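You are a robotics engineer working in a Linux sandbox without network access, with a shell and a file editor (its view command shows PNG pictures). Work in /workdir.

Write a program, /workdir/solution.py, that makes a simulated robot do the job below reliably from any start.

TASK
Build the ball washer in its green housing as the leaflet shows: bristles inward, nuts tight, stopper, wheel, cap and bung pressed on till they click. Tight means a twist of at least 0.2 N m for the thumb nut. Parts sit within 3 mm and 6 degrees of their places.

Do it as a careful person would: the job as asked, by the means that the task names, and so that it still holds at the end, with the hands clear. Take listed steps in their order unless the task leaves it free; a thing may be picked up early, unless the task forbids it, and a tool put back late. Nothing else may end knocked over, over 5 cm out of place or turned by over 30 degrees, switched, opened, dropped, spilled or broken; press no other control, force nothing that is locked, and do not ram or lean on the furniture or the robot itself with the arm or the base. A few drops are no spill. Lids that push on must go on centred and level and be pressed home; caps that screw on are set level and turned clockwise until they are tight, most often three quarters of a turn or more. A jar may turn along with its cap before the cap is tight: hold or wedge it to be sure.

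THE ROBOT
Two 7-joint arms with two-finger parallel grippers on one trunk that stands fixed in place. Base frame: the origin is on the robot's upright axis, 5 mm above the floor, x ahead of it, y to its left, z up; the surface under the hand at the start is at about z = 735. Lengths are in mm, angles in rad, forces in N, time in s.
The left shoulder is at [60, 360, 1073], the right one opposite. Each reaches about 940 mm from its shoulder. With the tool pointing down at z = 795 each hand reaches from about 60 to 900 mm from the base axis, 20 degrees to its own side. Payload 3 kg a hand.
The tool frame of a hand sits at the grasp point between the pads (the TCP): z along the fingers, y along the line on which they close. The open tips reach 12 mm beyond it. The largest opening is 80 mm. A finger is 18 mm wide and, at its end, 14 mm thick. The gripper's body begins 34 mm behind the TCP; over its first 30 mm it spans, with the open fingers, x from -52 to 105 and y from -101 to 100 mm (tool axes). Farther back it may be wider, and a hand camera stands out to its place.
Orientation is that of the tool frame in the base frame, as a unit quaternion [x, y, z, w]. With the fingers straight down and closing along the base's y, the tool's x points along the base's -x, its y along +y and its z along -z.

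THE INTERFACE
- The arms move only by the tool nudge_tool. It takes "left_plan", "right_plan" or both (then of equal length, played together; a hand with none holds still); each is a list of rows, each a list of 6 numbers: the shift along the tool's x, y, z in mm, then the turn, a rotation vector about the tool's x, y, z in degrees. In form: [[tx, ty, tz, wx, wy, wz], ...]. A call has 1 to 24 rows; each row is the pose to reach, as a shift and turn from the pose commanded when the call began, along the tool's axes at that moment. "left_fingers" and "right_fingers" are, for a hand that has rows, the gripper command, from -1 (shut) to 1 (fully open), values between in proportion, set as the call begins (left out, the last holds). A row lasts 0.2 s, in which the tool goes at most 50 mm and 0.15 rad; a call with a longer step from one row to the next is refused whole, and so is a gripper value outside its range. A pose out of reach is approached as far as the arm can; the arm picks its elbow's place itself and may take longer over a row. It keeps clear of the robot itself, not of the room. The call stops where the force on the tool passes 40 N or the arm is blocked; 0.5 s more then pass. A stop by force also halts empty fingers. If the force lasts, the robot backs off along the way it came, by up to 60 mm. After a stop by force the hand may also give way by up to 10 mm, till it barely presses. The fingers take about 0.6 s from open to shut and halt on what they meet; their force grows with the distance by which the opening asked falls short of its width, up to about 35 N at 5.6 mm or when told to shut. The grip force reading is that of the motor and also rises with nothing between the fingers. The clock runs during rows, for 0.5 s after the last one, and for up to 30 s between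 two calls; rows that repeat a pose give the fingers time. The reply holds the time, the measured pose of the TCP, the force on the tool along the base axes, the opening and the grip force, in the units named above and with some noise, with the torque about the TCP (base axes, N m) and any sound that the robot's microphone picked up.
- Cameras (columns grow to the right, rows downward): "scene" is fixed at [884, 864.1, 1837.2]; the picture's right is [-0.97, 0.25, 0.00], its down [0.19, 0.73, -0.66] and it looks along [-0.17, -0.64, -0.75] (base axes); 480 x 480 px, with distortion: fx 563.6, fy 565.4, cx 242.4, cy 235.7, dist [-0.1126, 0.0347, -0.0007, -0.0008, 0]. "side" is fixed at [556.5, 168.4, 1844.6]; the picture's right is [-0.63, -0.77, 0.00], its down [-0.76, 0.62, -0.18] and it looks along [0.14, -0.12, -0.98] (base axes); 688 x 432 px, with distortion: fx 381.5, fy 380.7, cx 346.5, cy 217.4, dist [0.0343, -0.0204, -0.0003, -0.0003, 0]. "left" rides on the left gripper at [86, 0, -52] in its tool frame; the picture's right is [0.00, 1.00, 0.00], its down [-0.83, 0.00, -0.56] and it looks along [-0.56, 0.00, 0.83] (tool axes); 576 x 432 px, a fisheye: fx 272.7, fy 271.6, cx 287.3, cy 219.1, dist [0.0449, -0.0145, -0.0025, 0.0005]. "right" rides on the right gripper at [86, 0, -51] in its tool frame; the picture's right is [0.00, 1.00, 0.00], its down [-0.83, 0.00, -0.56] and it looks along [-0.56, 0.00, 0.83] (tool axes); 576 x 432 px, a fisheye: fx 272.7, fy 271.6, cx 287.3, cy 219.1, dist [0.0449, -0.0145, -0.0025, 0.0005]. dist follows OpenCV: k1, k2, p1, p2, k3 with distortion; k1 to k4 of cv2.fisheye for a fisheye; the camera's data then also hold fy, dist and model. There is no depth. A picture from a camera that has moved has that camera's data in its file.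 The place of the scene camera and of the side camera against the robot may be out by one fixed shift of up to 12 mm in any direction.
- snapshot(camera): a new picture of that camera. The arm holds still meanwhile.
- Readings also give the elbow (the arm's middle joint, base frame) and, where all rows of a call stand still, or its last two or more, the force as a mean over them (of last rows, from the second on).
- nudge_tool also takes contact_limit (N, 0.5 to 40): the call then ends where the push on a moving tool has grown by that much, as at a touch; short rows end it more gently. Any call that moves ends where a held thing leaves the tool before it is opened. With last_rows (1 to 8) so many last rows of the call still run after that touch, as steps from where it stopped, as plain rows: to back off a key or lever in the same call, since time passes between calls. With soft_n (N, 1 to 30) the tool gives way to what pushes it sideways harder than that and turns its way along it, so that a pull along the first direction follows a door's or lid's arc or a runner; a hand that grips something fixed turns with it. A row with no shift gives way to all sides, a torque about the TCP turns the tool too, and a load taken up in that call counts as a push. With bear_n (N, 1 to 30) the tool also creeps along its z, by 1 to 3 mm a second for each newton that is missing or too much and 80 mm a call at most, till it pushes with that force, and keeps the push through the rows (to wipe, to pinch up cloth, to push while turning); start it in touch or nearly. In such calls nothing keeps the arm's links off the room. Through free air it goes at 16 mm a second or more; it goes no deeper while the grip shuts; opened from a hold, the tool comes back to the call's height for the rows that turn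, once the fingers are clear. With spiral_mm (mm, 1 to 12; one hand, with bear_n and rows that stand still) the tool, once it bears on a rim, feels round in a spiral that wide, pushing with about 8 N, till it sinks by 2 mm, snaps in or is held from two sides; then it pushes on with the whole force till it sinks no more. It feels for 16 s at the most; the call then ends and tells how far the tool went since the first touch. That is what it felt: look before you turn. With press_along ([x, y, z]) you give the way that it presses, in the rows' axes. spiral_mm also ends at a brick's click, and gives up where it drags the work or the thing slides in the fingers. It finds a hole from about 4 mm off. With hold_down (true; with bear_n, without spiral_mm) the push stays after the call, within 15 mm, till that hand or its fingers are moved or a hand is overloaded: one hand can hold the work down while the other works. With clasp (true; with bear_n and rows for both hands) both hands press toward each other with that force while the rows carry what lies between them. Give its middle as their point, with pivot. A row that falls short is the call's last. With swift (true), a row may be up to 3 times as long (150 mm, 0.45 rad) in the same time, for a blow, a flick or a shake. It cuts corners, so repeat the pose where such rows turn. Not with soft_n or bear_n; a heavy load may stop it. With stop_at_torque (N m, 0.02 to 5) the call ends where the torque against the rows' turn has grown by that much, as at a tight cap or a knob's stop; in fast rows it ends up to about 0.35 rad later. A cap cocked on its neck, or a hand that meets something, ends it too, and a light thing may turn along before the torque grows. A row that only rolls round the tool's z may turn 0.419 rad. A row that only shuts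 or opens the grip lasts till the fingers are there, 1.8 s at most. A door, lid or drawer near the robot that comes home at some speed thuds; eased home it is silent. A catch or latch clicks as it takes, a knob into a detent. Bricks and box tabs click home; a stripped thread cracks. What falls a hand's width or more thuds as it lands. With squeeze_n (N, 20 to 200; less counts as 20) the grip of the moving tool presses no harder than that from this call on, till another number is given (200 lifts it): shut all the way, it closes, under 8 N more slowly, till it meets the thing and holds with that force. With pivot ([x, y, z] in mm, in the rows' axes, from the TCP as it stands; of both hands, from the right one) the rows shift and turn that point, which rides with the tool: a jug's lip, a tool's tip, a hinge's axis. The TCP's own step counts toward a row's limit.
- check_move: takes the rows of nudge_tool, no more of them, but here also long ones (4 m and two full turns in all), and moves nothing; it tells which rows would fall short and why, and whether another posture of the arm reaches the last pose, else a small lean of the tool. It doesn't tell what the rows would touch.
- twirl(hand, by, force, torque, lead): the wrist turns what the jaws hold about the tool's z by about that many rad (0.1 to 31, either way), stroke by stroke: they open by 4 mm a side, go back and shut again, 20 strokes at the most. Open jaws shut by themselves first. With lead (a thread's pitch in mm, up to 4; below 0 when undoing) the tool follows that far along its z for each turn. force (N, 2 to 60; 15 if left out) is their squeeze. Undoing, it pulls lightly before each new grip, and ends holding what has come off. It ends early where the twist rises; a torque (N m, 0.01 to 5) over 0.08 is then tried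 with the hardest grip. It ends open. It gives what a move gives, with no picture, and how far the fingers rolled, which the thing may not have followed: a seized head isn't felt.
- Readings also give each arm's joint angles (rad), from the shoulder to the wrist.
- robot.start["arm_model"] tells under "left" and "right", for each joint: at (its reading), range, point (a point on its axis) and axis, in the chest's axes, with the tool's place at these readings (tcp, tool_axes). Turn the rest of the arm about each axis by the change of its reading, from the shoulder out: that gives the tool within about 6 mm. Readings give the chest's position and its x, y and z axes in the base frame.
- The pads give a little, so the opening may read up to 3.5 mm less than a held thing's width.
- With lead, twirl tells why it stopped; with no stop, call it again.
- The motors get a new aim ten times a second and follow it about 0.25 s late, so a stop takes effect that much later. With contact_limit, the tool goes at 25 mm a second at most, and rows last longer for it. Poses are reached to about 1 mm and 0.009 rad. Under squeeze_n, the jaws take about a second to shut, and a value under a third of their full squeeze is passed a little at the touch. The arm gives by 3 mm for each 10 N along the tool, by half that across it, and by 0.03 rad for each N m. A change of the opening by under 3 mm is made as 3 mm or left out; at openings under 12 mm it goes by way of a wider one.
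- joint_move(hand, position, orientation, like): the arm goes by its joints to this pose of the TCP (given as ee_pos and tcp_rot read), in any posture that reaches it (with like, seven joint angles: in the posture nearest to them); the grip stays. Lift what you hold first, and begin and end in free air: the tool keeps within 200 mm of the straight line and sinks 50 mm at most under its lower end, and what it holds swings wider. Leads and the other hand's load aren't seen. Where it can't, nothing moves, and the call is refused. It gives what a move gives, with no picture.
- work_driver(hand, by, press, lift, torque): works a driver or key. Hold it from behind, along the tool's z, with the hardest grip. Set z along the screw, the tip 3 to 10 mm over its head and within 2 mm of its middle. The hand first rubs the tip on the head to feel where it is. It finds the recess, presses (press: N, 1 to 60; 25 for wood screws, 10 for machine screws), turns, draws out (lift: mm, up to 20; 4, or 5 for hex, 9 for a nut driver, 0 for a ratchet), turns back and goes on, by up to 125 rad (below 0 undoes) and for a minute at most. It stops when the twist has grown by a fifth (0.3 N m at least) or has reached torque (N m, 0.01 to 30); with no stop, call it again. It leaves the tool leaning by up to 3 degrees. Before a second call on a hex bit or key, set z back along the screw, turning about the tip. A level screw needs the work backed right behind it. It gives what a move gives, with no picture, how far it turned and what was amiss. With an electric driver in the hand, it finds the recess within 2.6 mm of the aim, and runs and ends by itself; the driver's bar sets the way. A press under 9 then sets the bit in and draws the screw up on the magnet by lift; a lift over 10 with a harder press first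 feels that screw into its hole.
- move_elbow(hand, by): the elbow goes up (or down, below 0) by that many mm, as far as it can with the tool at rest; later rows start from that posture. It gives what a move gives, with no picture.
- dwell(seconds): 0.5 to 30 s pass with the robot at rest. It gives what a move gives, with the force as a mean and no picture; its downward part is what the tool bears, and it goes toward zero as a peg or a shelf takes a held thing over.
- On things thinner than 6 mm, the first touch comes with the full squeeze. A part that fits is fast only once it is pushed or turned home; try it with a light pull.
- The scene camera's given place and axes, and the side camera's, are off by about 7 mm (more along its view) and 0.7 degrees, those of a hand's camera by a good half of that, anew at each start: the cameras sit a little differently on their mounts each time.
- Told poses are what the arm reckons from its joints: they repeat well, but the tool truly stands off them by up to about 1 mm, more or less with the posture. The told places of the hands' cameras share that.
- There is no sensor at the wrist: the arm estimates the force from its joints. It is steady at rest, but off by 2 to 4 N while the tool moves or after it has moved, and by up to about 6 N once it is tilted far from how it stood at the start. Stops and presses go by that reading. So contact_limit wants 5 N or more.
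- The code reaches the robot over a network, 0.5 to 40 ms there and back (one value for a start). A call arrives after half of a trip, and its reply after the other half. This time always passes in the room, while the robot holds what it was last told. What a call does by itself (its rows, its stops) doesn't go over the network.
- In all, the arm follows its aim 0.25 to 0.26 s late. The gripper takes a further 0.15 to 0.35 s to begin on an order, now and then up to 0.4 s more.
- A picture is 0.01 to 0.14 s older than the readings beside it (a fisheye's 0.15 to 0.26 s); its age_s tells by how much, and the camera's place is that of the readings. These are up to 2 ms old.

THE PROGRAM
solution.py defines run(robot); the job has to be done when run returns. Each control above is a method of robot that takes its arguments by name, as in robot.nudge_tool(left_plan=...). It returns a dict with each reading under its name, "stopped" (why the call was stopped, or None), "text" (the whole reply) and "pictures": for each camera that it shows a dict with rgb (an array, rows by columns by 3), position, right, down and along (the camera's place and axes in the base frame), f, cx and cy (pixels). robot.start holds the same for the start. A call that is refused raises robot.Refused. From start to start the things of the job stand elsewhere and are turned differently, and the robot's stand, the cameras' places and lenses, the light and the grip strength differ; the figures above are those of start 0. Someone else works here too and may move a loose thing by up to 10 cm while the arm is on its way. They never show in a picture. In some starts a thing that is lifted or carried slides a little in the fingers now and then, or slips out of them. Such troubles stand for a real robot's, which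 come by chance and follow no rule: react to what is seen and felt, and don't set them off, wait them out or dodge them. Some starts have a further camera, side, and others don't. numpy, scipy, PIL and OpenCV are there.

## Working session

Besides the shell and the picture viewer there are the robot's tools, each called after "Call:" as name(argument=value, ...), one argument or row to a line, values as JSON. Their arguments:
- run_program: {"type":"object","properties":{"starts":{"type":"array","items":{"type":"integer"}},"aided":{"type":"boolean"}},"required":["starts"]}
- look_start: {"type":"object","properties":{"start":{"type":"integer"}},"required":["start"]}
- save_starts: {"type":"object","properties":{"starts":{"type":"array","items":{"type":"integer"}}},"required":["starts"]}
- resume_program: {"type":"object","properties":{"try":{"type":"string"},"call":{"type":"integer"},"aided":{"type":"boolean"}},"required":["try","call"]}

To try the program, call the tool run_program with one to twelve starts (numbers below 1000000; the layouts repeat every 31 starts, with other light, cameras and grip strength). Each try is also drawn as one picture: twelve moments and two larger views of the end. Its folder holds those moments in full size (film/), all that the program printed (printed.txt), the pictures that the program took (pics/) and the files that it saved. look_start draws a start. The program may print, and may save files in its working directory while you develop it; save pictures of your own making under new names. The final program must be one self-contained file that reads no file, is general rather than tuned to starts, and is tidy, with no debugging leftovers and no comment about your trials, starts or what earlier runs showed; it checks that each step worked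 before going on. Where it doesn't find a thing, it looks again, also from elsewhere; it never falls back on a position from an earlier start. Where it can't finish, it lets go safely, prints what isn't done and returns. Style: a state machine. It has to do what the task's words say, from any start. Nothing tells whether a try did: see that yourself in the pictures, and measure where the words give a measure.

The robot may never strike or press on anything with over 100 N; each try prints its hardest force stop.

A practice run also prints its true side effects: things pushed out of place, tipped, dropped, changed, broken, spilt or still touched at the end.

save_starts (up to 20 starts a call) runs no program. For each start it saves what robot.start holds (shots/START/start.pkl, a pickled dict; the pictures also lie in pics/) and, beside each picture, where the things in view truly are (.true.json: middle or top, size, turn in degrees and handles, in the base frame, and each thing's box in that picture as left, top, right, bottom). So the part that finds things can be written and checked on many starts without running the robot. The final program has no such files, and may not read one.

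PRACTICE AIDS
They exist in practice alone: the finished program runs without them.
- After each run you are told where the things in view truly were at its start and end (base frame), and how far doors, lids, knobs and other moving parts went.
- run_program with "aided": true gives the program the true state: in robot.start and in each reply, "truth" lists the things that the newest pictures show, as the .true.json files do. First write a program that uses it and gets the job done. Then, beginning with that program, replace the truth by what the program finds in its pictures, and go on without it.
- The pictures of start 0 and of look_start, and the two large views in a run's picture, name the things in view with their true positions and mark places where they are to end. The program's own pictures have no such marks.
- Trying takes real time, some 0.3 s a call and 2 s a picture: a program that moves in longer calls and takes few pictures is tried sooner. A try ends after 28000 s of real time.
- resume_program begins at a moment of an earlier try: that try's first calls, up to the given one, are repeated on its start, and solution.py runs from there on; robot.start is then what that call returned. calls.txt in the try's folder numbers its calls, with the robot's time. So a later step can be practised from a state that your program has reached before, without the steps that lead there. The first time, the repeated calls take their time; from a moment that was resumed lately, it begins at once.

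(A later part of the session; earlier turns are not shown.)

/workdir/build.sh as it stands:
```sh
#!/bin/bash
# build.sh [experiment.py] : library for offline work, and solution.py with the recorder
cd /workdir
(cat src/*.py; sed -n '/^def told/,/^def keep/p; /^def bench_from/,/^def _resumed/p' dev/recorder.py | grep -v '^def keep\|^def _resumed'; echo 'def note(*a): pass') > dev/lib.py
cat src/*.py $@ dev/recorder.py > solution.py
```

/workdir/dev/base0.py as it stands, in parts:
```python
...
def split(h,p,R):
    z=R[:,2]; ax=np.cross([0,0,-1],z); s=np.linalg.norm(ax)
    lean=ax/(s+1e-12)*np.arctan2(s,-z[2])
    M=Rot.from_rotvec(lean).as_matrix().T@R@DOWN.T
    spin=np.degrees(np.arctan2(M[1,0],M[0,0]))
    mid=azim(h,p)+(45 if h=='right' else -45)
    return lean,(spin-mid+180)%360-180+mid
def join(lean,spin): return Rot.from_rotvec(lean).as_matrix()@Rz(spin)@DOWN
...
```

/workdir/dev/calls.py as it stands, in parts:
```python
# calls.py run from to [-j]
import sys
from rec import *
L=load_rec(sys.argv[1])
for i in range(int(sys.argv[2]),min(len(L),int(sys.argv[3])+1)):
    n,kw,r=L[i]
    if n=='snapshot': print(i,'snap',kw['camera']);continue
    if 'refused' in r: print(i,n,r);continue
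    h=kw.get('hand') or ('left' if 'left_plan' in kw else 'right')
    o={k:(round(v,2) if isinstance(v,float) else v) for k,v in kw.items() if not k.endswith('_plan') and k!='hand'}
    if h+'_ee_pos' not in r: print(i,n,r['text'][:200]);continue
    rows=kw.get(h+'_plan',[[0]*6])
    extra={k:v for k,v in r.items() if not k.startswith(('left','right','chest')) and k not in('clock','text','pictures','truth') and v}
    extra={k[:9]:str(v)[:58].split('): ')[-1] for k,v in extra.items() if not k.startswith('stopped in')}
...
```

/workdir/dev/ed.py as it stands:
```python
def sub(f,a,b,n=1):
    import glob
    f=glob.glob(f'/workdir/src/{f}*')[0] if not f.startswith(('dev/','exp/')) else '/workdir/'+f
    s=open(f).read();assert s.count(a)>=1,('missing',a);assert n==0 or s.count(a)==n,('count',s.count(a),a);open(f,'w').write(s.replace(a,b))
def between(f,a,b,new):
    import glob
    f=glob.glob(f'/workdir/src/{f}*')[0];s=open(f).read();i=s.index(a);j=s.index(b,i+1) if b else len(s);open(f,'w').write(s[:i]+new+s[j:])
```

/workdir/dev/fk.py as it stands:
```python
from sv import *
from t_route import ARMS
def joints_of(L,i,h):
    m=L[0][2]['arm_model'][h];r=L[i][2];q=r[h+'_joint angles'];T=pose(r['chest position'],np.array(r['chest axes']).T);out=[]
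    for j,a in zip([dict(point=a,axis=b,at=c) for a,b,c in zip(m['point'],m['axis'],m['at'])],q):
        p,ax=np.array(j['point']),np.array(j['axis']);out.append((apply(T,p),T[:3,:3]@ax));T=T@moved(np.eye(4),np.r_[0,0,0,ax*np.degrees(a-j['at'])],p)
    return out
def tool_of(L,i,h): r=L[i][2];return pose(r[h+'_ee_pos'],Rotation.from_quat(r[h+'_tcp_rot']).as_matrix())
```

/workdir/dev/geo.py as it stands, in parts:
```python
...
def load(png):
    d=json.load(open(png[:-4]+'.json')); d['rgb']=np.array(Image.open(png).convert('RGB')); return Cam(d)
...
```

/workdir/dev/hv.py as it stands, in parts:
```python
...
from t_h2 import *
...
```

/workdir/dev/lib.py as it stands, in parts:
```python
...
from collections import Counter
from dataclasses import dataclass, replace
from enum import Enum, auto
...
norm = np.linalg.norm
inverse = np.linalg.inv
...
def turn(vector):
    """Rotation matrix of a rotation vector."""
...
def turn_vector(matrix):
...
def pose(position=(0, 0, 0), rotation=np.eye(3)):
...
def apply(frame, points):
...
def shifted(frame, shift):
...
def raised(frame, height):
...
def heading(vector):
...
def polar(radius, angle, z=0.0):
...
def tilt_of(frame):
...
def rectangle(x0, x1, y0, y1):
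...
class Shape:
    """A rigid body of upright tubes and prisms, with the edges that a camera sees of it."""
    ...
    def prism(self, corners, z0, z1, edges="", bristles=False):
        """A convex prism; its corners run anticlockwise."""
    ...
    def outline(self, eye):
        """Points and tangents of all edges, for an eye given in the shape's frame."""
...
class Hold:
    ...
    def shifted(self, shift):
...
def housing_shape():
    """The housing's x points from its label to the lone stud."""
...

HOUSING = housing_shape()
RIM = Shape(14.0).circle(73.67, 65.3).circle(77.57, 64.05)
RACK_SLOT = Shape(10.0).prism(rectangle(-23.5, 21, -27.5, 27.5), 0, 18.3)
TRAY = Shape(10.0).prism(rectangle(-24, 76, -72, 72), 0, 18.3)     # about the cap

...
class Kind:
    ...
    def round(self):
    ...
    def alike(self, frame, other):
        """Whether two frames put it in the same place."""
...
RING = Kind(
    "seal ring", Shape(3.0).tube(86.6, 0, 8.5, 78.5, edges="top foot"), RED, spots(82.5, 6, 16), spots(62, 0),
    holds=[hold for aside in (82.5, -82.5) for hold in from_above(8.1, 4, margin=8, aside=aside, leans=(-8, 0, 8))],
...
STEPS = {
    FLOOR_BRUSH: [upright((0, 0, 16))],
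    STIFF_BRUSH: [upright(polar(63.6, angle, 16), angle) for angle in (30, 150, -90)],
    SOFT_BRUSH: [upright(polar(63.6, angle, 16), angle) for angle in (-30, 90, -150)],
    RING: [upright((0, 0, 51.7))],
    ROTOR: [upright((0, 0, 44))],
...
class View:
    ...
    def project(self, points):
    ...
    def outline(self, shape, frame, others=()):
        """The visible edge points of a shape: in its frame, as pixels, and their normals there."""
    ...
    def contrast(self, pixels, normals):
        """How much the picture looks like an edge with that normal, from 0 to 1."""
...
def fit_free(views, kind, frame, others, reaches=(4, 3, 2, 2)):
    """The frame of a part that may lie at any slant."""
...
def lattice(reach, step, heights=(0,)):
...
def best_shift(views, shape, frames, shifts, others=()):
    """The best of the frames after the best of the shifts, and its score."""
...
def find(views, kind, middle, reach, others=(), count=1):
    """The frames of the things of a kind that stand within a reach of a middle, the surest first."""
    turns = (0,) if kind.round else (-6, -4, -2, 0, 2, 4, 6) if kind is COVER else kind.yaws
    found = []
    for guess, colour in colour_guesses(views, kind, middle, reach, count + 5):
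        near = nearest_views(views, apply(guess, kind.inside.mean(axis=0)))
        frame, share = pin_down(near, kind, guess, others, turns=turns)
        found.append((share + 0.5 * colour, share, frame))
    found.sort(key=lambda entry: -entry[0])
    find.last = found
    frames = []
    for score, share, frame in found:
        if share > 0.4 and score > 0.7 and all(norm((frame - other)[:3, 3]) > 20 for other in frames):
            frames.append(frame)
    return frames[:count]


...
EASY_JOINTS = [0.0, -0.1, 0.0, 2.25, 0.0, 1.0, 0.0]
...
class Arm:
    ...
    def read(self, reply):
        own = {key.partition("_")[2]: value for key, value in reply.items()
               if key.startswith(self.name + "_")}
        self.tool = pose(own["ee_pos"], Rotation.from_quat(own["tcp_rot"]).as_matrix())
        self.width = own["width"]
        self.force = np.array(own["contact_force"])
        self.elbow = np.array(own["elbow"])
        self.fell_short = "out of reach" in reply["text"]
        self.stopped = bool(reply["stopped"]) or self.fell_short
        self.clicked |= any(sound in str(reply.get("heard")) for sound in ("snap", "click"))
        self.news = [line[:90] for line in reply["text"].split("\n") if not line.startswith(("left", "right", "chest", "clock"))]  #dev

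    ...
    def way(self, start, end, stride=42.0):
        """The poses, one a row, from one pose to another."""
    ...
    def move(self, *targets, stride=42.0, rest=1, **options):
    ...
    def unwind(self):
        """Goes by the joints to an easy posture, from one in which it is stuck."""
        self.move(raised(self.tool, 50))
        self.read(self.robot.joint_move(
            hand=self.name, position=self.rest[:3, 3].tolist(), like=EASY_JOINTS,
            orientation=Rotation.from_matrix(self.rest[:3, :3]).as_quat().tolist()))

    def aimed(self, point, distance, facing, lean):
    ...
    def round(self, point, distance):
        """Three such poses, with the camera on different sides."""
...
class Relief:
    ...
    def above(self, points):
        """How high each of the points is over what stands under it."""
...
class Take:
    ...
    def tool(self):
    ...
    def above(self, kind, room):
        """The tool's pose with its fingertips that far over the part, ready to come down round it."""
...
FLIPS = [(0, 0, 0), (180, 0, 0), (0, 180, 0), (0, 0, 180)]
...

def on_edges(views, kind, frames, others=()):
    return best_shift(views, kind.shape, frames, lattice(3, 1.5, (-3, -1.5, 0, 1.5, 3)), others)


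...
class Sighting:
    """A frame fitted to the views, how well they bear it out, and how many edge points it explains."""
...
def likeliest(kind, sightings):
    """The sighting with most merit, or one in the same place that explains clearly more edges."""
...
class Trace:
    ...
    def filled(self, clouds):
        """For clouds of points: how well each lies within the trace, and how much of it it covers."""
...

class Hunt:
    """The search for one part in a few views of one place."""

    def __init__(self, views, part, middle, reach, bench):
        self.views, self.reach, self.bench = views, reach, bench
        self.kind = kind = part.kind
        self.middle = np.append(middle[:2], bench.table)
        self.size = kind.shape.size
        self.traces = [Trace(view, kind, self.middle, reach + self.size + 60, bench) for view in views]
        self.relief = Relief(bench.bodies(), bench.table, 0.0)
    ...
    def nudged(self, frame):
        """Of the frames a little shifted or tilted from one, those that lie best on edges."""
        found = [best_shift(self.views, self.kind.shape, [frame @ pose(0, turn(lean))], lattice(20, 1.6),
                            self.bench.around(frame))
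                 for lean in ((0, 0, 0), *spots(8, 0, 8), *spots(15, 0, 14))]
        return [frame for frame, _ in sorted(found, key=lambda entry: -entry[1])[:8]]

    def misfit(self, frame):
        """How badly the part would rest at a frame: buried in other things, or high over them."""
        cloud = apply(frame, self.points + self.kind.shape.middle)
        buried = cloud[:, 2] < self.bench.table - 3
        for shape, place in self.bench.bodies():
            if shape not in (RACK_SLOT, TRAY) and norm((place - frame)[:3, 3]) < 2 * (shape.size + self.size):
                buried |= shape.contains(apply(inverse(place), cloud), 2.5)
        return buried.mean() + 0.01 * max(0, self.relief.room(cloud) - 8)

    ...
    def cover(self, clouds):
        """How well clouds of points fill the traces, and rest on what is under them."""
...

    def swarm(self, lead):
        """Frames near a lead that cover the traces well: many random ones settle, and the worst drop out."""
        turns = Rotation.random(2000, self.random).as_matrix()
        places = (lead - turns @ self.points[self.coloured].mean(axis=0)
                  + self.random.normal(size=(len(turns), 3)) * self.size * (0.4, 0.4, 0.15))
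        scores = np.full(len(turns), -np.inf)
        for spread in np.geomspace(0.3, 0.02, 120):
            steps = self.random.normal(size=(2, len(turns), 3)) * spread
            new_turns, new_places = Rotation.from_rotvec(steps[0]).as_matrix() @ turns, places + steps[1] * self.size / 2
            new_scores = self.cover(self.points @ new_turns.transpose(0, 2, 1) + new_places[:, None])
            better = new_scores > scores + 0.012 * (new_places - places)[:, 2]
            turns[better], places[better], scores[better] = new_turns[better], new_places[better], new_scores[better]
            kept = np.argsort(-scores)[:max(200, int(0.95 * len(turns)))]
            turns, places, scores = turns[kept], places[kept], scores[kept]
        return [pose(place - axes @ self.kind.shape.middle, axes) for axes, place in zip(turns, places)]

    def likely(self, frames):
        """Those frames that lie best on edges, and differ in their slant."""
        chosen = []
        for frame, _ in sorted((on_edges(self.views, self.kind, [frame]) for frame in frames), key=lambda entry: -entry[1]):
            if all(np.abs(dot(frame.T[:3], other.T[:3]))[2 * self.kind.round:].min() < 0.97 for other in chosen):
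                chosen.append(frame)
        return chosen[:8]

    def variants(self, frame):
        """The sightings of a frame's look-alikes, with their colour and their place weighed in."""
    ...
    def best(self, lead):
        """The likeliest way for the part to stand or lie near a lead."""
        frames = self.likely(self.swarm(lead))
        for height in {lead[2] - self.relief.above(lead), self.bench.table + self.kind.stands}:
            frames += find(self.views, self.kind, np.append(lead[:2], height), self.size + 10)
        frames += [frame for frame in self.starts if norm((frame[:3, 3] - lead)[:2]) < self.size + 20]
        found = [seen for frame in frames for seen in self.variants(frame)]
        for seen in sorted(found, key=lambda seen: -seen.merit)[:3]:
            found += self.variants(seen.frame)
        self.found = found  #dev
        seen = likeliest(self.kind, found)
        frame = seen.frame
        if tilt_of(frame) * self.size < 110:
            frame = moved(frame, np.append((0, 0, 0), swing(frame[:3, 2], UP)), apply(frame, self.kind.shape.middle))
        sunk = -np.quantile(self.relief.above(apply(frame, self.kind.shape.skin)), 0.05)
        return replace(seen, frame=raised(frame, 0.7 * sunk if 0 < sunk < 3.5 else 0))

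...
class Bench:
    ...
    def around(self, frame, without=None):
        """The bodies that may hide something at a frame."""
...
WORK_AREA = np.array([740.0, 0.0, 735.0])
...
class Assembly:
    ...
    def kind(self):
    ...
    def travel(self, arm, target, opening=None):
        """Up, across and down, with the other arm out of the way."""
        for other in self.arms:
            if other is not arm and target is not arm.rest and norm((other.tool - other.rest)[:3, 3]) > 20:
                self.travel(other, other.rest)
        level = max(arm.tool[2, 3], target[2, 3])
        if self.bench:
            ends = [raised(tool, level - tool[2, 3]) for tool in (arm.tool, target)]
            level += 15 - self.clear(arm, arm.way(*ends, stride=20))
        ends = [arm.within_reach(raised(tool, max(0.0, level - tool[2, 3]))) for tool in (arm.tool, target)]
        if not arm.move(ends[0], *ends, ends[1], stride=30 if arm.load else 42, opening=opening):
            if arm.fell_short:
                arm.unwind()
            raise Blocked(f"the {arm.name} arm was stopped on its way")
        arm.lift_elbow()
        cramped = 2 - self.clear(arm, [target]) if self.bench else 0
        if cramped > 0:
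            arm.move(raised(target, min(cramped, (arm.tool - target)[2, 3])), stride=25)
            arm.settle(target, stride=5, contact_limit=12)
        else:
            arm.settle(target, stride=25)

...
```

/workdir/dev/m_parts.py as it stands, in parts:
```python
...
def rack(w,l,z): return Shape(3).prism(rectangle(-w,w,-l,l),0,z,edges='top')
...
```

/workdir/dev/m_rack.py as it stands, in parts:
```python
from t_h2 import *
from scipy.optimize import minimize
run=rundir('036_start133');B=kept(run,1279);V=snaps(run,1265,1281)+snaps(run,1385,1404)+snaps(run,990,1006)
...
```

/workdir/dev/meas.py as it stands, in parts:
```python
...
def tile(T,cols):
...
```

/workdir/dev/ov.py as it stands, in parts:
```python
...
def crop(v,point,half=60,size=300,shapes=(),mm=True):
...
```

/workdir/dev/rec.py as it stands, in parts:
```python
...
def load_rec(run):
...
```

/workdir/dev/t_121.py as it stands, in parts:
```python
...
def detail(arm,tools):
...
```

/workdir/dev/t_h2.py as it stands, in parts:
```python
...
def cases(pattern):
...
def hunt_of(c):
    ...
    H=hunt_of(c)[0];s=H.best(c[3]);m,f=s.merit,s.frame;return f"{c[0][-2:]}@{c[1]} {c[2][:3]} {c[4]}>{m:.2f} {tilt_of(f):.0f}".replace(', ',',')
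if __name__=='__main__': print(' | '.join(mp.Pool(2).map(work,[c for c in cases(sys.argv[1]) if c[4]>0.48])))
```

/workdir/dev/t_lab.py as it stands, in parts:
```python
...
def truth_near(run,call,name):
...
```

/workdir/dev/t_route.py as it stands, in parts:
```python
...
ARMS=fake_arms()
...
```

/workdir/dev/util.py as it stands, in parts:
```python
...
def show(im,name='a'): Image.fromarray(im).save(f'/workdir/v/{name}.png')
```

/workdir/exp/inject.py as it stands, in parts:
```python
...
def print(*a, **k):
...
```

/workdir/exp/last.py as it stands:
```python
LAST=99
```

```bash
cd /workdir/dev; python - <<'E'
from ed import *
sub('20','''RACK_SLOT = Shape(10.0).prism(rectangle(-23.5, 21, -27.5, 27.5), 0, 18.3)
''','''RACK_SLOT = slot_shape()
''')
sub('20','''HOUSING = housing_shape()
''','''def slot_shape():
    """One brush's share of the rack."""
    outer, inner = rectangle(-23.2, 20.9, -27.5, 27.5), rectangle(-8.8, 6.4, -15.6, 15.6)
    shape = Shape(3.0).prism(inner, 0, 4.5)
    for k in range(4):
        shape.prism([outer[k - 1], outer[k], inner[k], inner[k - 1]], 0, 18.3, edges="top")
    return shape


HOUSING = housing_shape()
''')
sub('55','''shape not in (RACK_SLOT, TRAY) and''','''shape is not TRAY and''')
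E
cd ..; ./build.sh exp/last.py; cd dev; time python hv.py 70 3 036/133@381 036/133@840 036/133@1153 036/133@1611 036/133@526 036/133@1280 036/133@1544 036/133@1574
```

```text
036/133@381 381 0.52 98 [ 656. -401.  780.] 175 [0.32, 0.62, 0.25]
036/133@1611 1611 1.14 344 [ 640. -416.  775.] 90 [0.55, 0.85, 0.68]
036/133@526 526 0.51 107 [ 650. -400.  782.] 173 [0.21, 0.71, 0.34]
036/133@1544 1544 0.52 167 [ 649. -412.  784.] 106 [0.34, 0.56, 0.3]
real	0m40.567s
user	1m15.852s
sys	0m0.312s
```

View /workdir/v/a.png

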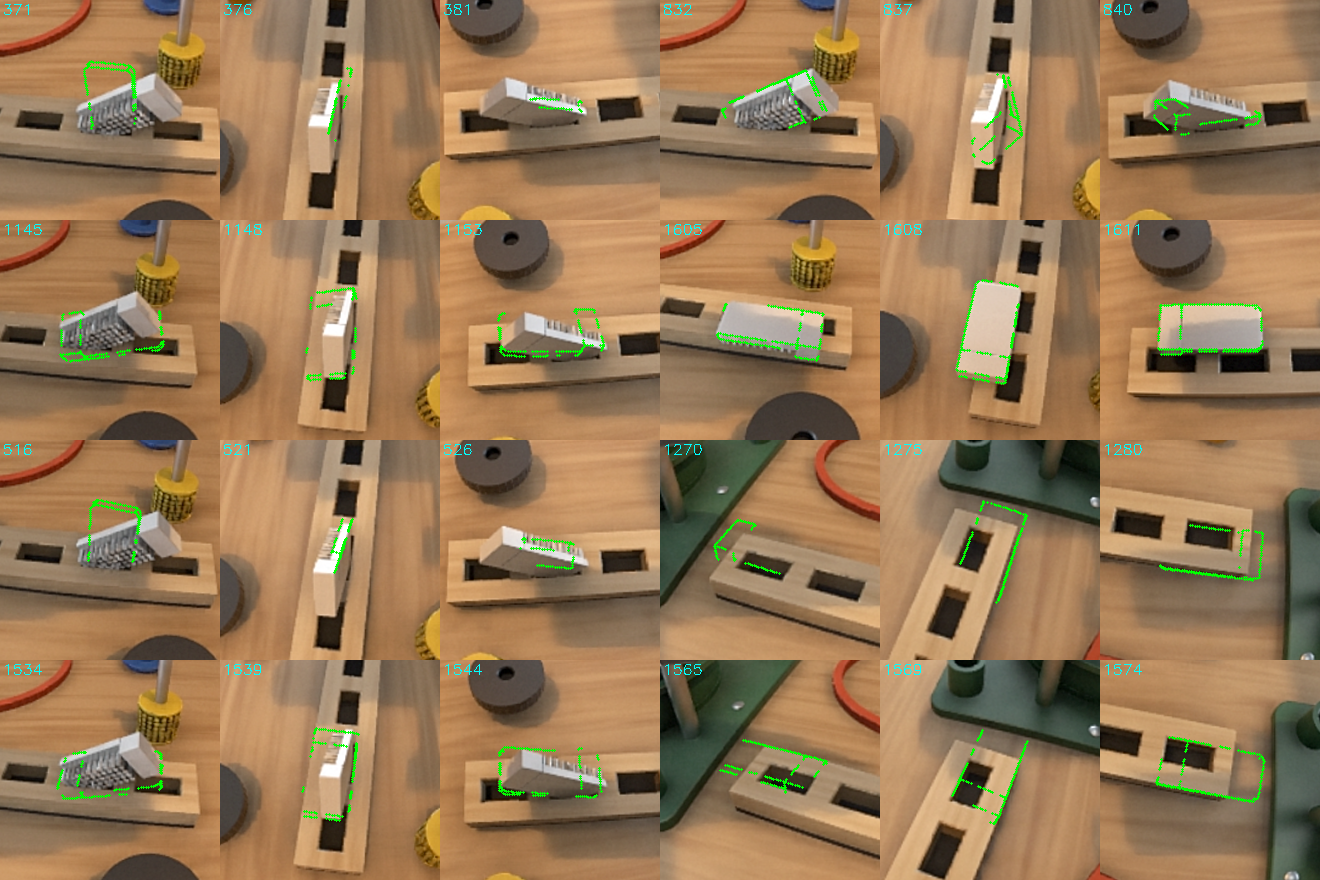

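```bash
cd /workdir/dev; cat > t_133.py <<'E'
from t_h2 import *
c=[x for x in cases('036_start133') if x[1]<=381][-1];H,B,p,V=hunt_of(c);K=p.kind
others=B.around(p.taken_at)
frames=[p.taken_at@pose((0,10,10),turn((a,0,0))) for a in range(40,80,3)]
f,s=best_shift(V,K.shape,frames,lattice(14,1.5,np.arange(-10,10,1.5)),others)
f=fit_free(V,K,f,others)
print(s,(inverse(p.taken_at)@f)[:3,3],turn_vector(inverse(p.taken_at)@f),[round(x.merit,2) for x in H.variants(f)])
def cov(f): return H.cover(apply(f,H.points+K.shape.middle)[None])[0]
def parts(f):
    cl=apply(f,H.points+K.shape.middle)[None];w,a=np.moveaxis([t.filled(cl) for t in H.traces],1,0);g=H.relief.above(cl)
    return w.ravel().round(2),(0.6*np.log(a)).ravel().round(2),(g<-2).mean(),g.min().round(1)
S=H.swarm(c[3]);print(cov(f),parts(f),[round(cov(x),2) for x in S[::40]],parts(S[0]))
d=[min(norm(turn_vector(inverse(f)@x@pose(0,turn(fl)))) for fl in FLIPS) for x in S];print(np.sort(d)[:10].round())
T=[cv2.resize(np.uint8(np.dstack([np.clip(t.map*127+128,0,255)]*3)),(330,330)) for t in H.traces]
show(tile(T+[crop(v,apply(f,K.shape.middle),70,330,[(K.shape,f,others)]) for v in V],3))
E
python t_133.py
```

```text
0.48018216027287547 [-0.10636049 12.6156611   9.38488229] [53.00598865 -5.40453069  2.76776441] [np.float64(1.06), np.float64(0.77), np.float64(0.46), np.float64(0.67)]
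12.431911412280853 (array([0.51, 0.83, 0.53]), array([12.14, 11.83, 12.12]), np.float64(0.02), np.float64(-11.1)) [np.float64(12.93), np.float64(12.92), np.float64(12.9), np.float64(12.89), np.float64(12.87)] (array([0.41, 0.83, 0.45]), array([12.25, 12.41, 12.45]), np.float64(0.0), np.float64(-0.1))
[66. 74. 79. 79. 80. 81. 82. 82. 83. 83.]
```

View /workdir/v/a.png

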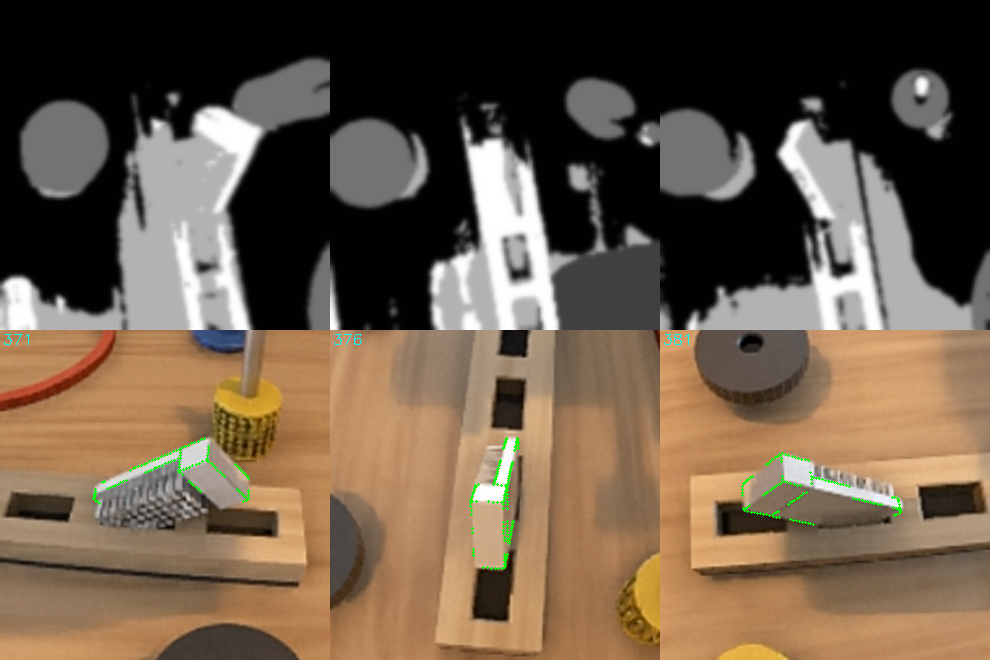

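```bash
cd /workdir/dev; cat > t_edge.py <<'E'
from t_h2 import *
import lib
from numpy.lib.stride_tricks import sliding_window_view
R=24
def grains(v):
    pixels=np.moveaxis(np.indices(v.size),0,-1)
    maps=np.array([cv2.GaussianBlur(cv2.dilate(np.float32(v.contrast(pixels,polar(1,a)[:2])*(1-v.disregarded.T)),None),(0,0),1.5)[::2,::2] for a in range(0,180,15)])
    return sliding_window_view(np.pad(maps-maps.mean(axis=0),((0,0),(R,R),(R,R))),(2*R+1,2*R+1),axis=(1,2))
def edge_swarm(H,lead,N=1500):
    shape=H.kind.shape;G=[grains(v) for v in H.views]
    places=lead+lattice(24,2,np.arange(-16,17,2))
    places=places[H.relief.above(places)>-8]
    cells=[np.int32((v.project(places)-v.project(lead))/2+R+0.5).clip(0,2*R).T for v in H.views]
    def placed(axes):
        frame=pose(lead-axes@shape.middle,axes);total=0
        for v,g,c in zip(H.views,G,cells):
            _,px,n=(x[::2] for x in v.outline(shape,frame))
            u=np.int32(px/2+0.5)
            total=total+g[np.int32(heading(n.T)/15+12.5)%12,u[:,0],u[:,1]].sum(axis=0)[c[0],c[1]]/(len(px)+15)
        return total.max(),shifted(frame,places[np.argmax(total)]-lead)
    found=[placed(a) for a in Rotation.random(N//4 if H.kind.round else N,H.random).as_matrix()]
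    for count,spread in ((200,7),(120,5),(80,4),(60,3),(60,2)):
        found.sort(key=lambda e:-e[0])
        found=[max([e,*(placed(turn(H.random.normal(size=3)*spread)@e[1][:3,:3]) for _ in range(2))],key=lambda e:e[0]) for e in found[:count]]
    return [f for _,f in found]
def finish(H,frames):
    found=[s for f in frames for s in H.variants(f)]
    for s in sorted(found,key=lambda s:-s.merit)[:3]: found+=H.variants(s.frame)
    return likeliest(H.kind,found)
def one(a):
    r,c=a.split('@');r=r.replace('/','_start')
    c=[x for x in cases(r) if x[1]<=int(c)][-1];H,B,p,V=hunt_of(c);t=time.time();F=edge_swarm(H,c[3]);t=time.time()-t
    s=finish(H,H.likely(F));m=apply(s.frame,p.kind.shape.middle)
    return a,round(float(s.merit),2),int(s.edges),m.round().tolist(),round(tilt_of(s.frame)),round(t)
if __name__=='__main__':
    for r in mp.Pool(2).map(one,sys.argv[1:]): print(*r)
E
python t_edge.py 036/133@381 036/133@840 036/133@1153 036/133@1611 036/133@526 036/133@1280 036/133@1544 036/133@1574 036/133@625 036/133@977
```

```text
036/133@381 1.06 318 [651.0, -410.0, 782.0] 53 8
036/133@840 1.09 333 [651.0, -410.0, 782.0] 53 8
036/133@1153 1.07 332 [651.0, -410.0, 783.0] 53 8
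036/133@1611 1.14 345 [640.0, -416.0, 775.0] 90 8
036/133@526 1.08 337 [651.0, -410.0, 782.0] 53 8
036/133@1280 0.34 180 [691.0, -262.0, 761.0] 82 8
036/133@1544 1.06 324 [653.0, -411.0, 782.0] 57 8
036/133@1574 0.43 238 [692.0, -264.0, 763.0] 90 8
036/133@625 0.42 231 [519.0, -82.0, 774.0] 131 8
036/133@977 0.38 250 [516.0, -64.0, 780.0] 117 9
```

```bash
cd /workdir/dev; cat > t_edge2.py <<'E'
from t_edge import *
def work(c):
    try: H,B,p,V=hunt_of(c)
    except Exception as e: return None
    lead=c[3];out={};t=time.time()
    std=[]
    for height in {lead[2]-H.relief.above(lead),B.table+H.kind.stands}: std+=find(V,H.kind,np.append(lead[:2],height),H.size+10)
    near=lambda F:[f for f in F if norm((f[:3,3]-lead)[:2])<H.size+20]
    for name,F in (('std',lambda:std+near(H.haunts)),('nudged',lambda:near(H.starts[len(H.haunts):])),('swarm',lambda:H.likely(H.swarm(lead))),('edge',lambda:H.likely(edge_swarm(H,lead)))):
        F=F();out[name]=finish(H,F) if F else None
    return c,{k:v and (v.frame,v.merit,v.edges) for k,v in out.items()}
if __name__=='__main__':
    C=[c for c in cases('03[3-6]*') if c[4]>=0.42 and c[2] not in('cover','seal ring') and '133' not in c[0]]
    seen=Counter();D=[]
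    for c in C:
        k=(c[0],c[2],tuple((c[3][:2]/25).round()));seen[k]+=1
        if seen[k]<=1: D.append(c)
    print(len(C),len(D),flush=True);pickle.dump([r for r in mp.Pool(2).map(work,D,chunksize=3) if r],open('edge.pkl','wb'))
E
time python t_edge2.py
```

```text
273 230
Still running in the background as job /tmp/bash_jobs.1000/82330f7d7c41 (pid 11842).
```

```bash
cd /workdir/dev; python calls.py 036_start121 325 350 -j | grep -v snap | sed -E 's/F \[[^]]*\]//; s/\[[^]]*\] (\{[^}]*\})? /'/ | cut -c1-140 | awk 'NR<=5 || NR>=17'; python - <<'E'
from t_121 import *
L=load_rec('036_start121')
for i in (346,348): print(i,detail(ARMS[1],tool_of(L,i,'left')[None]))
print([l for l in L[348][2]['text'].split('\n') if 'reach' in l])
E
```

```text
326 nudge r 18 [399.2, -499.8, 1040.2]  w 38.9 [-15, -31, -8, 153, -5, 57, -19]  
327 nudge r 3 [400.3, -500.3, 1039.1]  w 38.9 [-15, -30, -8, 153, -5, 57, -19]  
328 nudge r 3 [400.4, -500.4, 1040.1]  w 38.9 [-15, -30, -8, 153, -4, 58, -19]  
329 nudge r 3 [399.3, -499.6, 1040.3]  w 38.9 [-15, -31, -8, 153, -5, 57, -19]  
330 nudge l 15 [817.9, 84.2, 884.2]  w 29.0 [164, -75, -113, 66, -71, 62, 20]  
344 nudge l 2 [818.3, 83.5, 812.8]  w 29.0 [164, -85, -109, 63, -83, 61, 21]  
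345 nudge l 1 [818.3, 83.5, 812.7]  w 33.1 [164, -85, -109, 63, -83, 61, 21]  
346 nudge l 8 [818.3, 83.1, 857.7]  w 33.1 [162, -82, -107, 65, -81, 64, 21]  
348 nudge l 13 [798.4, 42.3, 861.9]  w 79.9 [164, -94, -88, 65, -99, 76, 14]  
349 nudge l 3 [798.7, 42.1, 912.1]  w 79.9 [164, -86, -92, 65, -90, 76, 14]  
350 joint l 1 [400.1, 500.1, 1039.8]  w 79.9 [-23, -30, 1, 153, 0, 57, -23]  
346 [669.6, 7.0, 38.0, 40.1, 1.2, 0.1]
348 [669.3, 14.1, 30.9, 41.8, 2.4, 0.1]
['left hand out of reach, approached as far as the arm can: row 4 (row 4: joint 1 at its end (1 is at the shoulder); short by 18.0 mm and 0.07 rad)']
```

```bash
cd /workdir/dev; python - <<'E'
from t_121 import *
for d in sorted(glob.glob('/workdir/runs/03[1-6]*')):
    try: L=pickle.load(open(d+'/rec.pkl','rb'))
    except Exception: continue
    out=[];state={'left':False,'right':False};last={}
    for i,(n,kw,r) in enumerate(L):
        if 'refused' in r: out.append(f"{i}:{n} refused {r['refused'][:40]}");continue
        if n=='joint_move': out.append(f"{i}:JM")
        for h in state:
            if h+'_joint angles' in r:
                w=abs(np.degrees(r[h+'_joint angles'][0]))>100
                if w!=state[h]: out.append(f"{i}:{h[0]}{'+' if w else '-'}"+(f"z{r[h+'_ee_pos'][2]:.0f}" if w else ''));state[h]=w
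    if out: print(d[-8:],' '.join(out)[:200])
E
```

```text
_start50 270:l+z979 327:l- 416:l+z1017 470:l-
_start50 137:JM 181:JM 235:JM 280:JM 331:JM 380:JM
_start43 676:l+z903 692:l-
_start45 610:l+z1044 640:JM 640:l-
start113 1610:l+z947 1724:l-
start116 2375:r+z876 2474:r- 2476:r+z922 2523:r- 2525:r+z924 2542:JM 2542:r- 2831:l+z949 2841:l- 2843:l+z881 2876:l- 2881:l+z950 2889:l- 2891:l+z881 2928:l- 2933:l+z949 2940:l- 2942:l+z881 2998:l-
start121 274:JM 281:JM 288:JM 295:JM 302:JM 309:JM 316:JM 323:JM 330:JM
start121 238:l+z1033 350:JM 350:l-
start130 329:l+z1040 434:JM 434:l-
start133 1117:r+z867 1154:r- 1155:r+z898 1168:r- 1170:r+z903 1199:r- 1206:r+z968 1214:r- 1224:r+z908 1752:r-
start141 1275:r+z987
start152 242:l+z1033 352:JM 352:l-
```

```bash
cd /workdir/dev; python - <<'E'
from ed import *
sub('40','''        self.elbow = np.array(own["elbow"])
''','''        self.elbow = np.array(own["elbow"])
        self.wound_up = abs(np.degrees(own["joint angles"][0])) > 100
''')
sub('40','''        """Goes by the joints to an easy posture, from one in which it is stuck."""
        self.move(raised(self.tool, 50))
        self.read(self.robot.joint_move(
            hand=self.name, position=self.rest[:3, 3].tolist(), like=EASY_JOINTS,
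            orientation=Rotation.from_matrix(self.rest[:3, :3]).as_quat().tolist()))
''','''        """Goes by the joints to an easy posture, if there is a way."""
        self.move(raised(self.tool, 50))
        with suppress(self.robot.Refused):
            self.read(self.robot.joint_move(
                hand=self.name, position=self.rest[:3, 3].tolist(), like=EASY_JOINTS,
                orientation=Rotation.from_matrix(self.rest[:3, :3]).as_quat().tolist()))
''')
sub('00','''from dataclasses''','''from contextlib import suppress
from dataclasses''')
sub('70','''        level = max(arm.tool[2, 3], target[2, 3])
''','''        if arm.wound_up and target is not arm.rest and arm.tool[2, 3] > WORK_AREA[2] + 210:
            arm.unwind()
        level = max(arm.tool[2, 3], target[2, 3])
''')
E
cat /tmp/bash_jobs.1000/82330f7d7c41/stdout
```

```text
273 230
```

```bash
cd /workdir/dev; cat > t_edge3.py <<'E'
from t_lab import *
import functools,rec
R=pickle.load(open('edge.pkl','rb'));print(len(R))
import t_lab;t_lab.load_rec=functools.lru_cache(2)(load_rec)
K={k.name:k for k in STEPS}
stat=Counter();false=[];true={}
for c,o in R:
    kind=K[c[2]];m={k:(v[1] if v else -1) for k,v in o.items()}
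    S={k:Sighting(*v) for k,v in o.items() if v}
    best=likeliest(kind,list(S.values()));mid=apply(best.frame,kind.shape.middle)
    d=min([norm(t['centre']-mid) for t in truth_near(*c[:3])],default=-1)
    if d>12: false.append((c[2][:6],round(float(best.merit),2),c[4]));continue
    true.setdefault(c[2],[]).append(round(float(best.merit),2))
    def ok(names):
        L=[S[n] for n in names if n in S]
        return bool(L) and kind.alike(likeliest(kind,L).frame,best.frame)
    a,b=ok(('std','nudged','swarm')),ok(('std','edge'));stat[a,b]+=1
    if not(a and b) and best.merit>0.5: print(c[0][-3:],c[1],c[2][:6],f"d{d:.0f}",' '.join(f"{k[:2]}:{v.merit:.2f}/{tilt_of(v.frame):.0f}" for k,v in S.items()),'OLD' if a else 'EDGE' if b else '-')
print(stat);print(sorted(false,key=lambda f:-f[1])[:16]);print({k:sorted(v)[:5] for k,v in true.items()})
E
python t_edge3.py
```

```text
230
t36 583 rotor  d1 sw:0.91/92 ed:1.06/92 EDGE
t41 1717 towel  d10 sw:0.49/91 ed:0.58/98 EDGE
t41 1733 towel  d3 sw:0.72/87 ed:0.28/105 OLD
t43 624 rotor  d3 sw:0.84/92 ed:0.74/85 OLD
t50 494 thumb  d1 st:0.97/5 sw:0.98/7 ed:0.96/6 EDGE
t52 319 soft b d1 st:-0.70/180 sw:0.58/91 ed:1.08/90 EDGE
t52 403 soft b d2 st:-0.72/179 sw:0.51/106 ed:0.94/90 EDGE
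t52 581 soft b d1 sw:0.54/90 ed:1.02/90 EDGE
t52 596 soft b d5 sw:0.69/90 ed:0.61/90 OLD
t52 654 soft b d1 sw:0.54/84 ed:1.04/90 EDGE
111 1518 bung d-1 sw:0.60/148 ed:0.80/175 EDGE
112 1477 bearin d-1 sw:0.78/179 ed:0.23/55 OLD
113 1457 bearin d-1 st:0.30/14 sw:0.14/47 ed:0.54/151 EDGE
113 2164 towel  d-1 sw:0.62/92 ed:0.65/89 EDGE
113 2479 towel  d-1 sw:0.54/83 ed:0.40/108 OLD
115 1139 bearin d2 sw:0.40/59 ed:0.68/91 EDGE
115 2234 groove d1 st:0.21/5 nu:0.60/16 sw:0.34/73 ed:0.31/76 OLD
116 1354 bearin d1 st:0.27/175 sw:0.63/78 ed:0.47/85 OLD
117 2834 groove d2 st:0.35/2 sw:0.65/86 ed:0.35/77 OLD
117 2950 groove d2 st:0.22/4 sw:0.58/86 ed:0.37/94 OLD
Counter({(np.True_, np.True_): 117, (np.True_, np.False_): 33, (np.False_, np.True_): 18})
[('soft b', 0.49, 0.51), ('groove', 0.48, 0.44), ('bearin', 0.47, 0.44), ('thumb ', 0.46, 0.52), ('bearin', 0.46, 0.6), ('soft b', 0.45, 0.72), ('soft b', 0.44, 0.45), ('bearin', 0.42, 0.46), ('groove', 0.42, 0.76), ('bearin', 0.41, 0.43), ('bearin', 0.41, 0.51), ('soft b', 0.4, 0.42), ('bearin', 0.4, 0.51), ('groove', 0.39, 0.42), ('groove', 0.37, 0.5), ('groove', 0.35, 0.46)]
{'floor brush': [0.91, 0.91, 0.92, 0.92, 0.92], 'stopper': [1.17, 1.19, 1.19, 1.21, 1.23], 'rotor brush': [0.84, 0.84, 0.91, 0.99, 1.01], 'soft brush': [0.69, 0.91, 0.94, 0.94, 1.0], 'thumb nut': [0.7, 0.73, 0.78, 0.79, 0.82], 'wheel': [0.73, 0.78, 0.8, 0.82, 0.9], 'groove brush': [0.58, 0.6, 0.65, 0.65, 0.66], 'towel post': [0.14, 0.18, 0.19, 0.21, 0.21], 'stiff brush': [0.79, 1.01, 1.03, 1.03, 1.09], 'cap': [0.24, 1.13, 1.13, 1.34], 'bung': [0.8, 0.84, 0.88, 0.88, 0.93], 'bearing bush': [0.23, 0.24, 0.24, 0.28, 0.3]}
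```

```bash
cd /workdir/dev; python - <<'E'
from ed import *
sub('55','''class Hunt:
''','''class Grain:
    """Where one view has edges of each direction, for trying an outline at many places at once."""
    DIRECTIONS, REACH = 12, 24

    def __init__(self, view, middle, places):
        pixels, maps = np.moveaxis(np.indices(view.size), 0, -1), []
        for angle in np.arange(self.DIRECTIONS) * 180 / self.DIRECTIONS:
            contrast = np.float32(view.contrast(pixels, polar(1, angle)[:2]) * (1 - view.disregarded.T))
            contrast = cv2.GaussianBlur(cv2.dilate(contrast, None), (0, 0), 1.5)
            maps.append(np.pad(contrast[::2, ::2], self.REACH))
        self.view = view
        self.windows = sliding_window_view(maps - np.mean(maps, axis=0), (2 * self.REACH + 1,) * 2, (1, 2))
        cells = (view.project(places) - view.project(middle)) / 2 + self.REACH
        self.cells = tuple(np.int32(cells.T + 0.5).clip(0, 2 * self.REACH))

    def scores(self, shape, frame):
        """How well a shape lies on edges when it is shifted from the middle to each of the places."""
        _, pixels, normals = (values[::2] for values in self.view.outline(shape, frame))
        directions = np.int32(np.rint(heading(normals.T) * self.DIRECTIONS / 180)) % self.DIRECTIONS
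        columns, rows = np.int32(pixels.T / 2 + 0.5)
        return self.windows[directions, columns, rows].sum(axis=0)[self.cells] / (len(pixels) + 15)


class Hunt:
''')
sub('55','''    def swarm(self, lead):''','''    def by_colour(self, lead):''')
sub('55','''    def likely(self, frames):''','''    def by_edges(self, lead):
        """Frames near a lead that lie well on edges: the best of many random ones, each bettered in steps."""
        shape, places = self.kind.shape, lead + lattice(24, 2, range(-16, 17, 2))
        grains = [Grain(view, lead, places) for view in self.views]
        buried = self.relief.above(places) < -8

        def placed(axes):
            frame = pose(lead - axes @ shape.middle, axes)
            scores = sum(grain.scores(shape, frame) for grain in grains) - buried
            return shifted(frame, places[np.argmax(scores)] - lead), scores.max()

        turns = Rotation.random(400 if self.kind.round else 1500, self.random).as_matrix()
        found = [placed(axes) for axes in turns]
        for count, spread in ((200, 7), (120, 5), (80, 4), (60, 3), (60, 2)):
            found = ranked(found)[:count]
            for index, (frame, _) in enumerate(found):
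                trials = [placed(turn(step) @ frame[:3, :3]) for step in self.random.normal(0, spread, (2, 3))]
                found[index] = ranked([found[index], *trials])[0]
        return [frame for frame, _ in found]

    def likely(self, frames):''')
sub('55','''        frames = self.likely(self.swarm(lead))
''','''        frames = self.likely(self.by_colour(lead)) + self.likely(self.by_edges(lead))
''')
sub('55','''def on_edges(''','''def ranked(entries):
    """Pairs of a frame and its score, the best first."""
    return sorted(entries, key=lambda entry: -entry[1])


def on_edges(''')
sub('55','''sorted(found, key=lambda entry: -entry[1])[:8]]''','''ranked(found)[:8]]''')
sub('55','''sorted((on_edges(self.views, self.kind, [frame]) for frame in frames), key=lambda entry: -entry[1]):''','''ranked(on_edges(self.views, self.kind, [frame]) for frame in frames):''')
sub('00','''from scipy''','''from numpy.lib.stride_tricks import sliding_window_view
from scipy''')
sub('30','''    find.last = found
''','')
E
cd ..; ./build.sh exp/last.py; cd dev; time python hv.py 70 3 036/133@381 036/133@840 036/133@1153 036/133@1574 033/52@319 033/52@581; python calls.py 036_start132 338 343 | cut -c1-170; sed -n '/^\[417\] held/,/== rotor/p' ../runs/036_start132/notes.txt | cut -c1-100;  python - <<'E'
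from rec import *
L=load_rec('036_start132')
for i,(n,kw,rep) in enumerate(L):
    if 'passed its' in str(rep.get('stopped')): print(i,{k:v for k,v in kw.items() if 'plan' not in k})
print([i for i,l in enumerate(L) if l[0]=='snapshot' and 330<i<430])
E
```

```text
036/133@840 840 1.09 333 [ 651. -410.  782.] 53 [0.76, 0.81, 0.73]
036/133@1153 1153 1.07 332 [ 651. -410.  783.] 53 [0.76, 0.78, 0.74]
033/52@319 319 1.08 323 [ 651. -200.  770.] 90 [0.8, 0.79, 0.78]
036/133@381 381 1.06 317 [ 651. -410.  782.] 53 [0.76, 0.78, 0.69]
036/133@1574 1574 0.49 249 [ 695. -247.  763.] 90 [0.61, 0.52, 0.56]
033/52@581 581 1.02 289 [ 651. -200.  769.] 90 [0.77, 0.65, 0.8]
338 nudge r 3 [0.7, 0.5, 4.9, 0.3, -0.6, 1.3]  [665.4, 156.8, 834.7] F [2.3, -1.1, 0.0] w 7.0   
339 nudge r 5 [1.3, 0.2, 8.2, -0.1, 0.0, 0.1] {'contact_limit': 7} [665.5, 156.9, 827.5] F [0.5, -0.7, 6.1] w 7.0   
340 nudge r 2 [-0.3, -0.0, -1.8, 0.0, -0.0, -0.0]  [665.4, 156.9, 827.6] F [1.7, 0.1, 3.0] w 7.0   
341 nudge r 1 [0.0, 0.0, 0.0, 0.0, -0.0, -0.0] {'right_fingers': -0.6} [665.6, 156.8, 827.7] F [0.7, -0.2, 2.2] w 16.0   
342 nudge r 8 [-6.6, 0.5, -44.5, 0.0, -0.0, -0.0]  [665.1, 156.7, 872.7] F [0.8, -0.7, -1.2] w 16.0   
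343 snap right
[417] held [0.0, -0.2, 6.4] [-0.6, 0.1, 0.1] 0.19 0.46
[417] goal [0.1, -0.5, 0.4] 0.67
[421] held [-0.0, -0.2, -0.2] [-0.3, -0.1, -0.0] 0.42 0.42
[421] goal [-0.2, -0.4, 0.2] 0.6
[425] insert 1.75 4.03 [0.0, 1.1, 5.1]
[429] verify [-0.2, -0.4, -0.7] 0.42 0.67
[429] == rotor brush [0.0, 0.0] r10@73/25 2.5
499 {'contact_limit': 7}
[331, 335, 337, 343, 352, 357, 362, 371, 376, 381, 387, 392, 397, 402, 406, 412, 417, 421, 429]
real	1m6.192s
user	2m7.702s
sys	0m0.297s
```

```bash
cd /workdir/dev; python calls.py 036_start132 497 502 | cut -c1-200; grep -E "^\[(4[6-9].|50.)\]" ../runs/036_start132/notes.txt | cut -c1-90; python pv.py 036_start132 0.75 3 337 343 352 357 362 429
```

```text
497 nudge l 3 [-0.2, -0.9, -0.1, -0.4, 0.1, -0.3]  [747.0, 168.5, 871.5] F [1.0, 0.7, -1.4] w 33.6   
498 nudge l 3 [-0.5, 0.2, 0.1, 0.2, -0.3, 0.2]  [747.7, 167.8, 871.7] F [0.8, 0.7, -1.4] w 33.6   
499 nudge l 13 [0.4, 0.2, 28.3, 0.1, 0.2, -0.3] {'contact_limit': 7} [748.6, 166.6, 850.8] F [4.2, -1.5, 2.3] w 33.6   {'stopped': 'the force on the tool passe', 'stops so ': '1, the hardest at 48 N'}
500 nudge l 2 [-0.0, -0.0, -0.1, -0.0, 0.0, -0.0]  [748.5, 166.5, 850.8] F [4.4, -1.2, 2.4] w 33.6   {'stops so ': '1, the hardest at 48 N'}
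501 nudge l 1 [-0.0, 0.0, 0.0, 0.0, 0.0, -0.0] {'left_fingers': 0.15} [748.6, 166.5, 850.9] F [1.5, 0.9, 1.3] w 45.4   {'stops so ': '1, the hardest at 48 N'}
502 nudge l 8 [-0.0, 0.0, -45.0, -0.0, 0.0, -0.0]  [747.2, 167.8, 894.7] F [0.9, 1.9, 0.8] w 45.4   {'stops so ': '1, the hardest at 48 N'}
[461] insert 0.0 -0.28 [2.3, 1.1, 0.8]
[465] verify [0.5, 0.1, -0.1] 0.2 0.74
[465] == cover [0.0, 0.0] l34@40/0 0.4
[477] seen [-0.1, -0.7, 0.4] 0.85 0.87
[483] width 33.6 34 0 0.0
[485] held [0.0, 0.1, -0.3] [0.1, -0.4, -0.1] 0.73 0.73
[491] held [0.1, -0.1, 0.1] [-0.1, -0.1, 0.1] 0.77 0.78
[491] goal [-0.4, -0.1, 0.0] 0.77
[495] held [0.1, 0.0, 0.0] [0.0, -0.0, 0.0] 0.81 0.81
[495] goal [-0.2, -0.0, 0.0] 0.76
[499] insert 0.0 1.37 [4.2, -1.5, 2.3]
[503] verify [-0.9, 0.3, 0.3] 0.28 0.86
[503] == thumb nut [98.9, 0.0] l26@17/8 0.7
```

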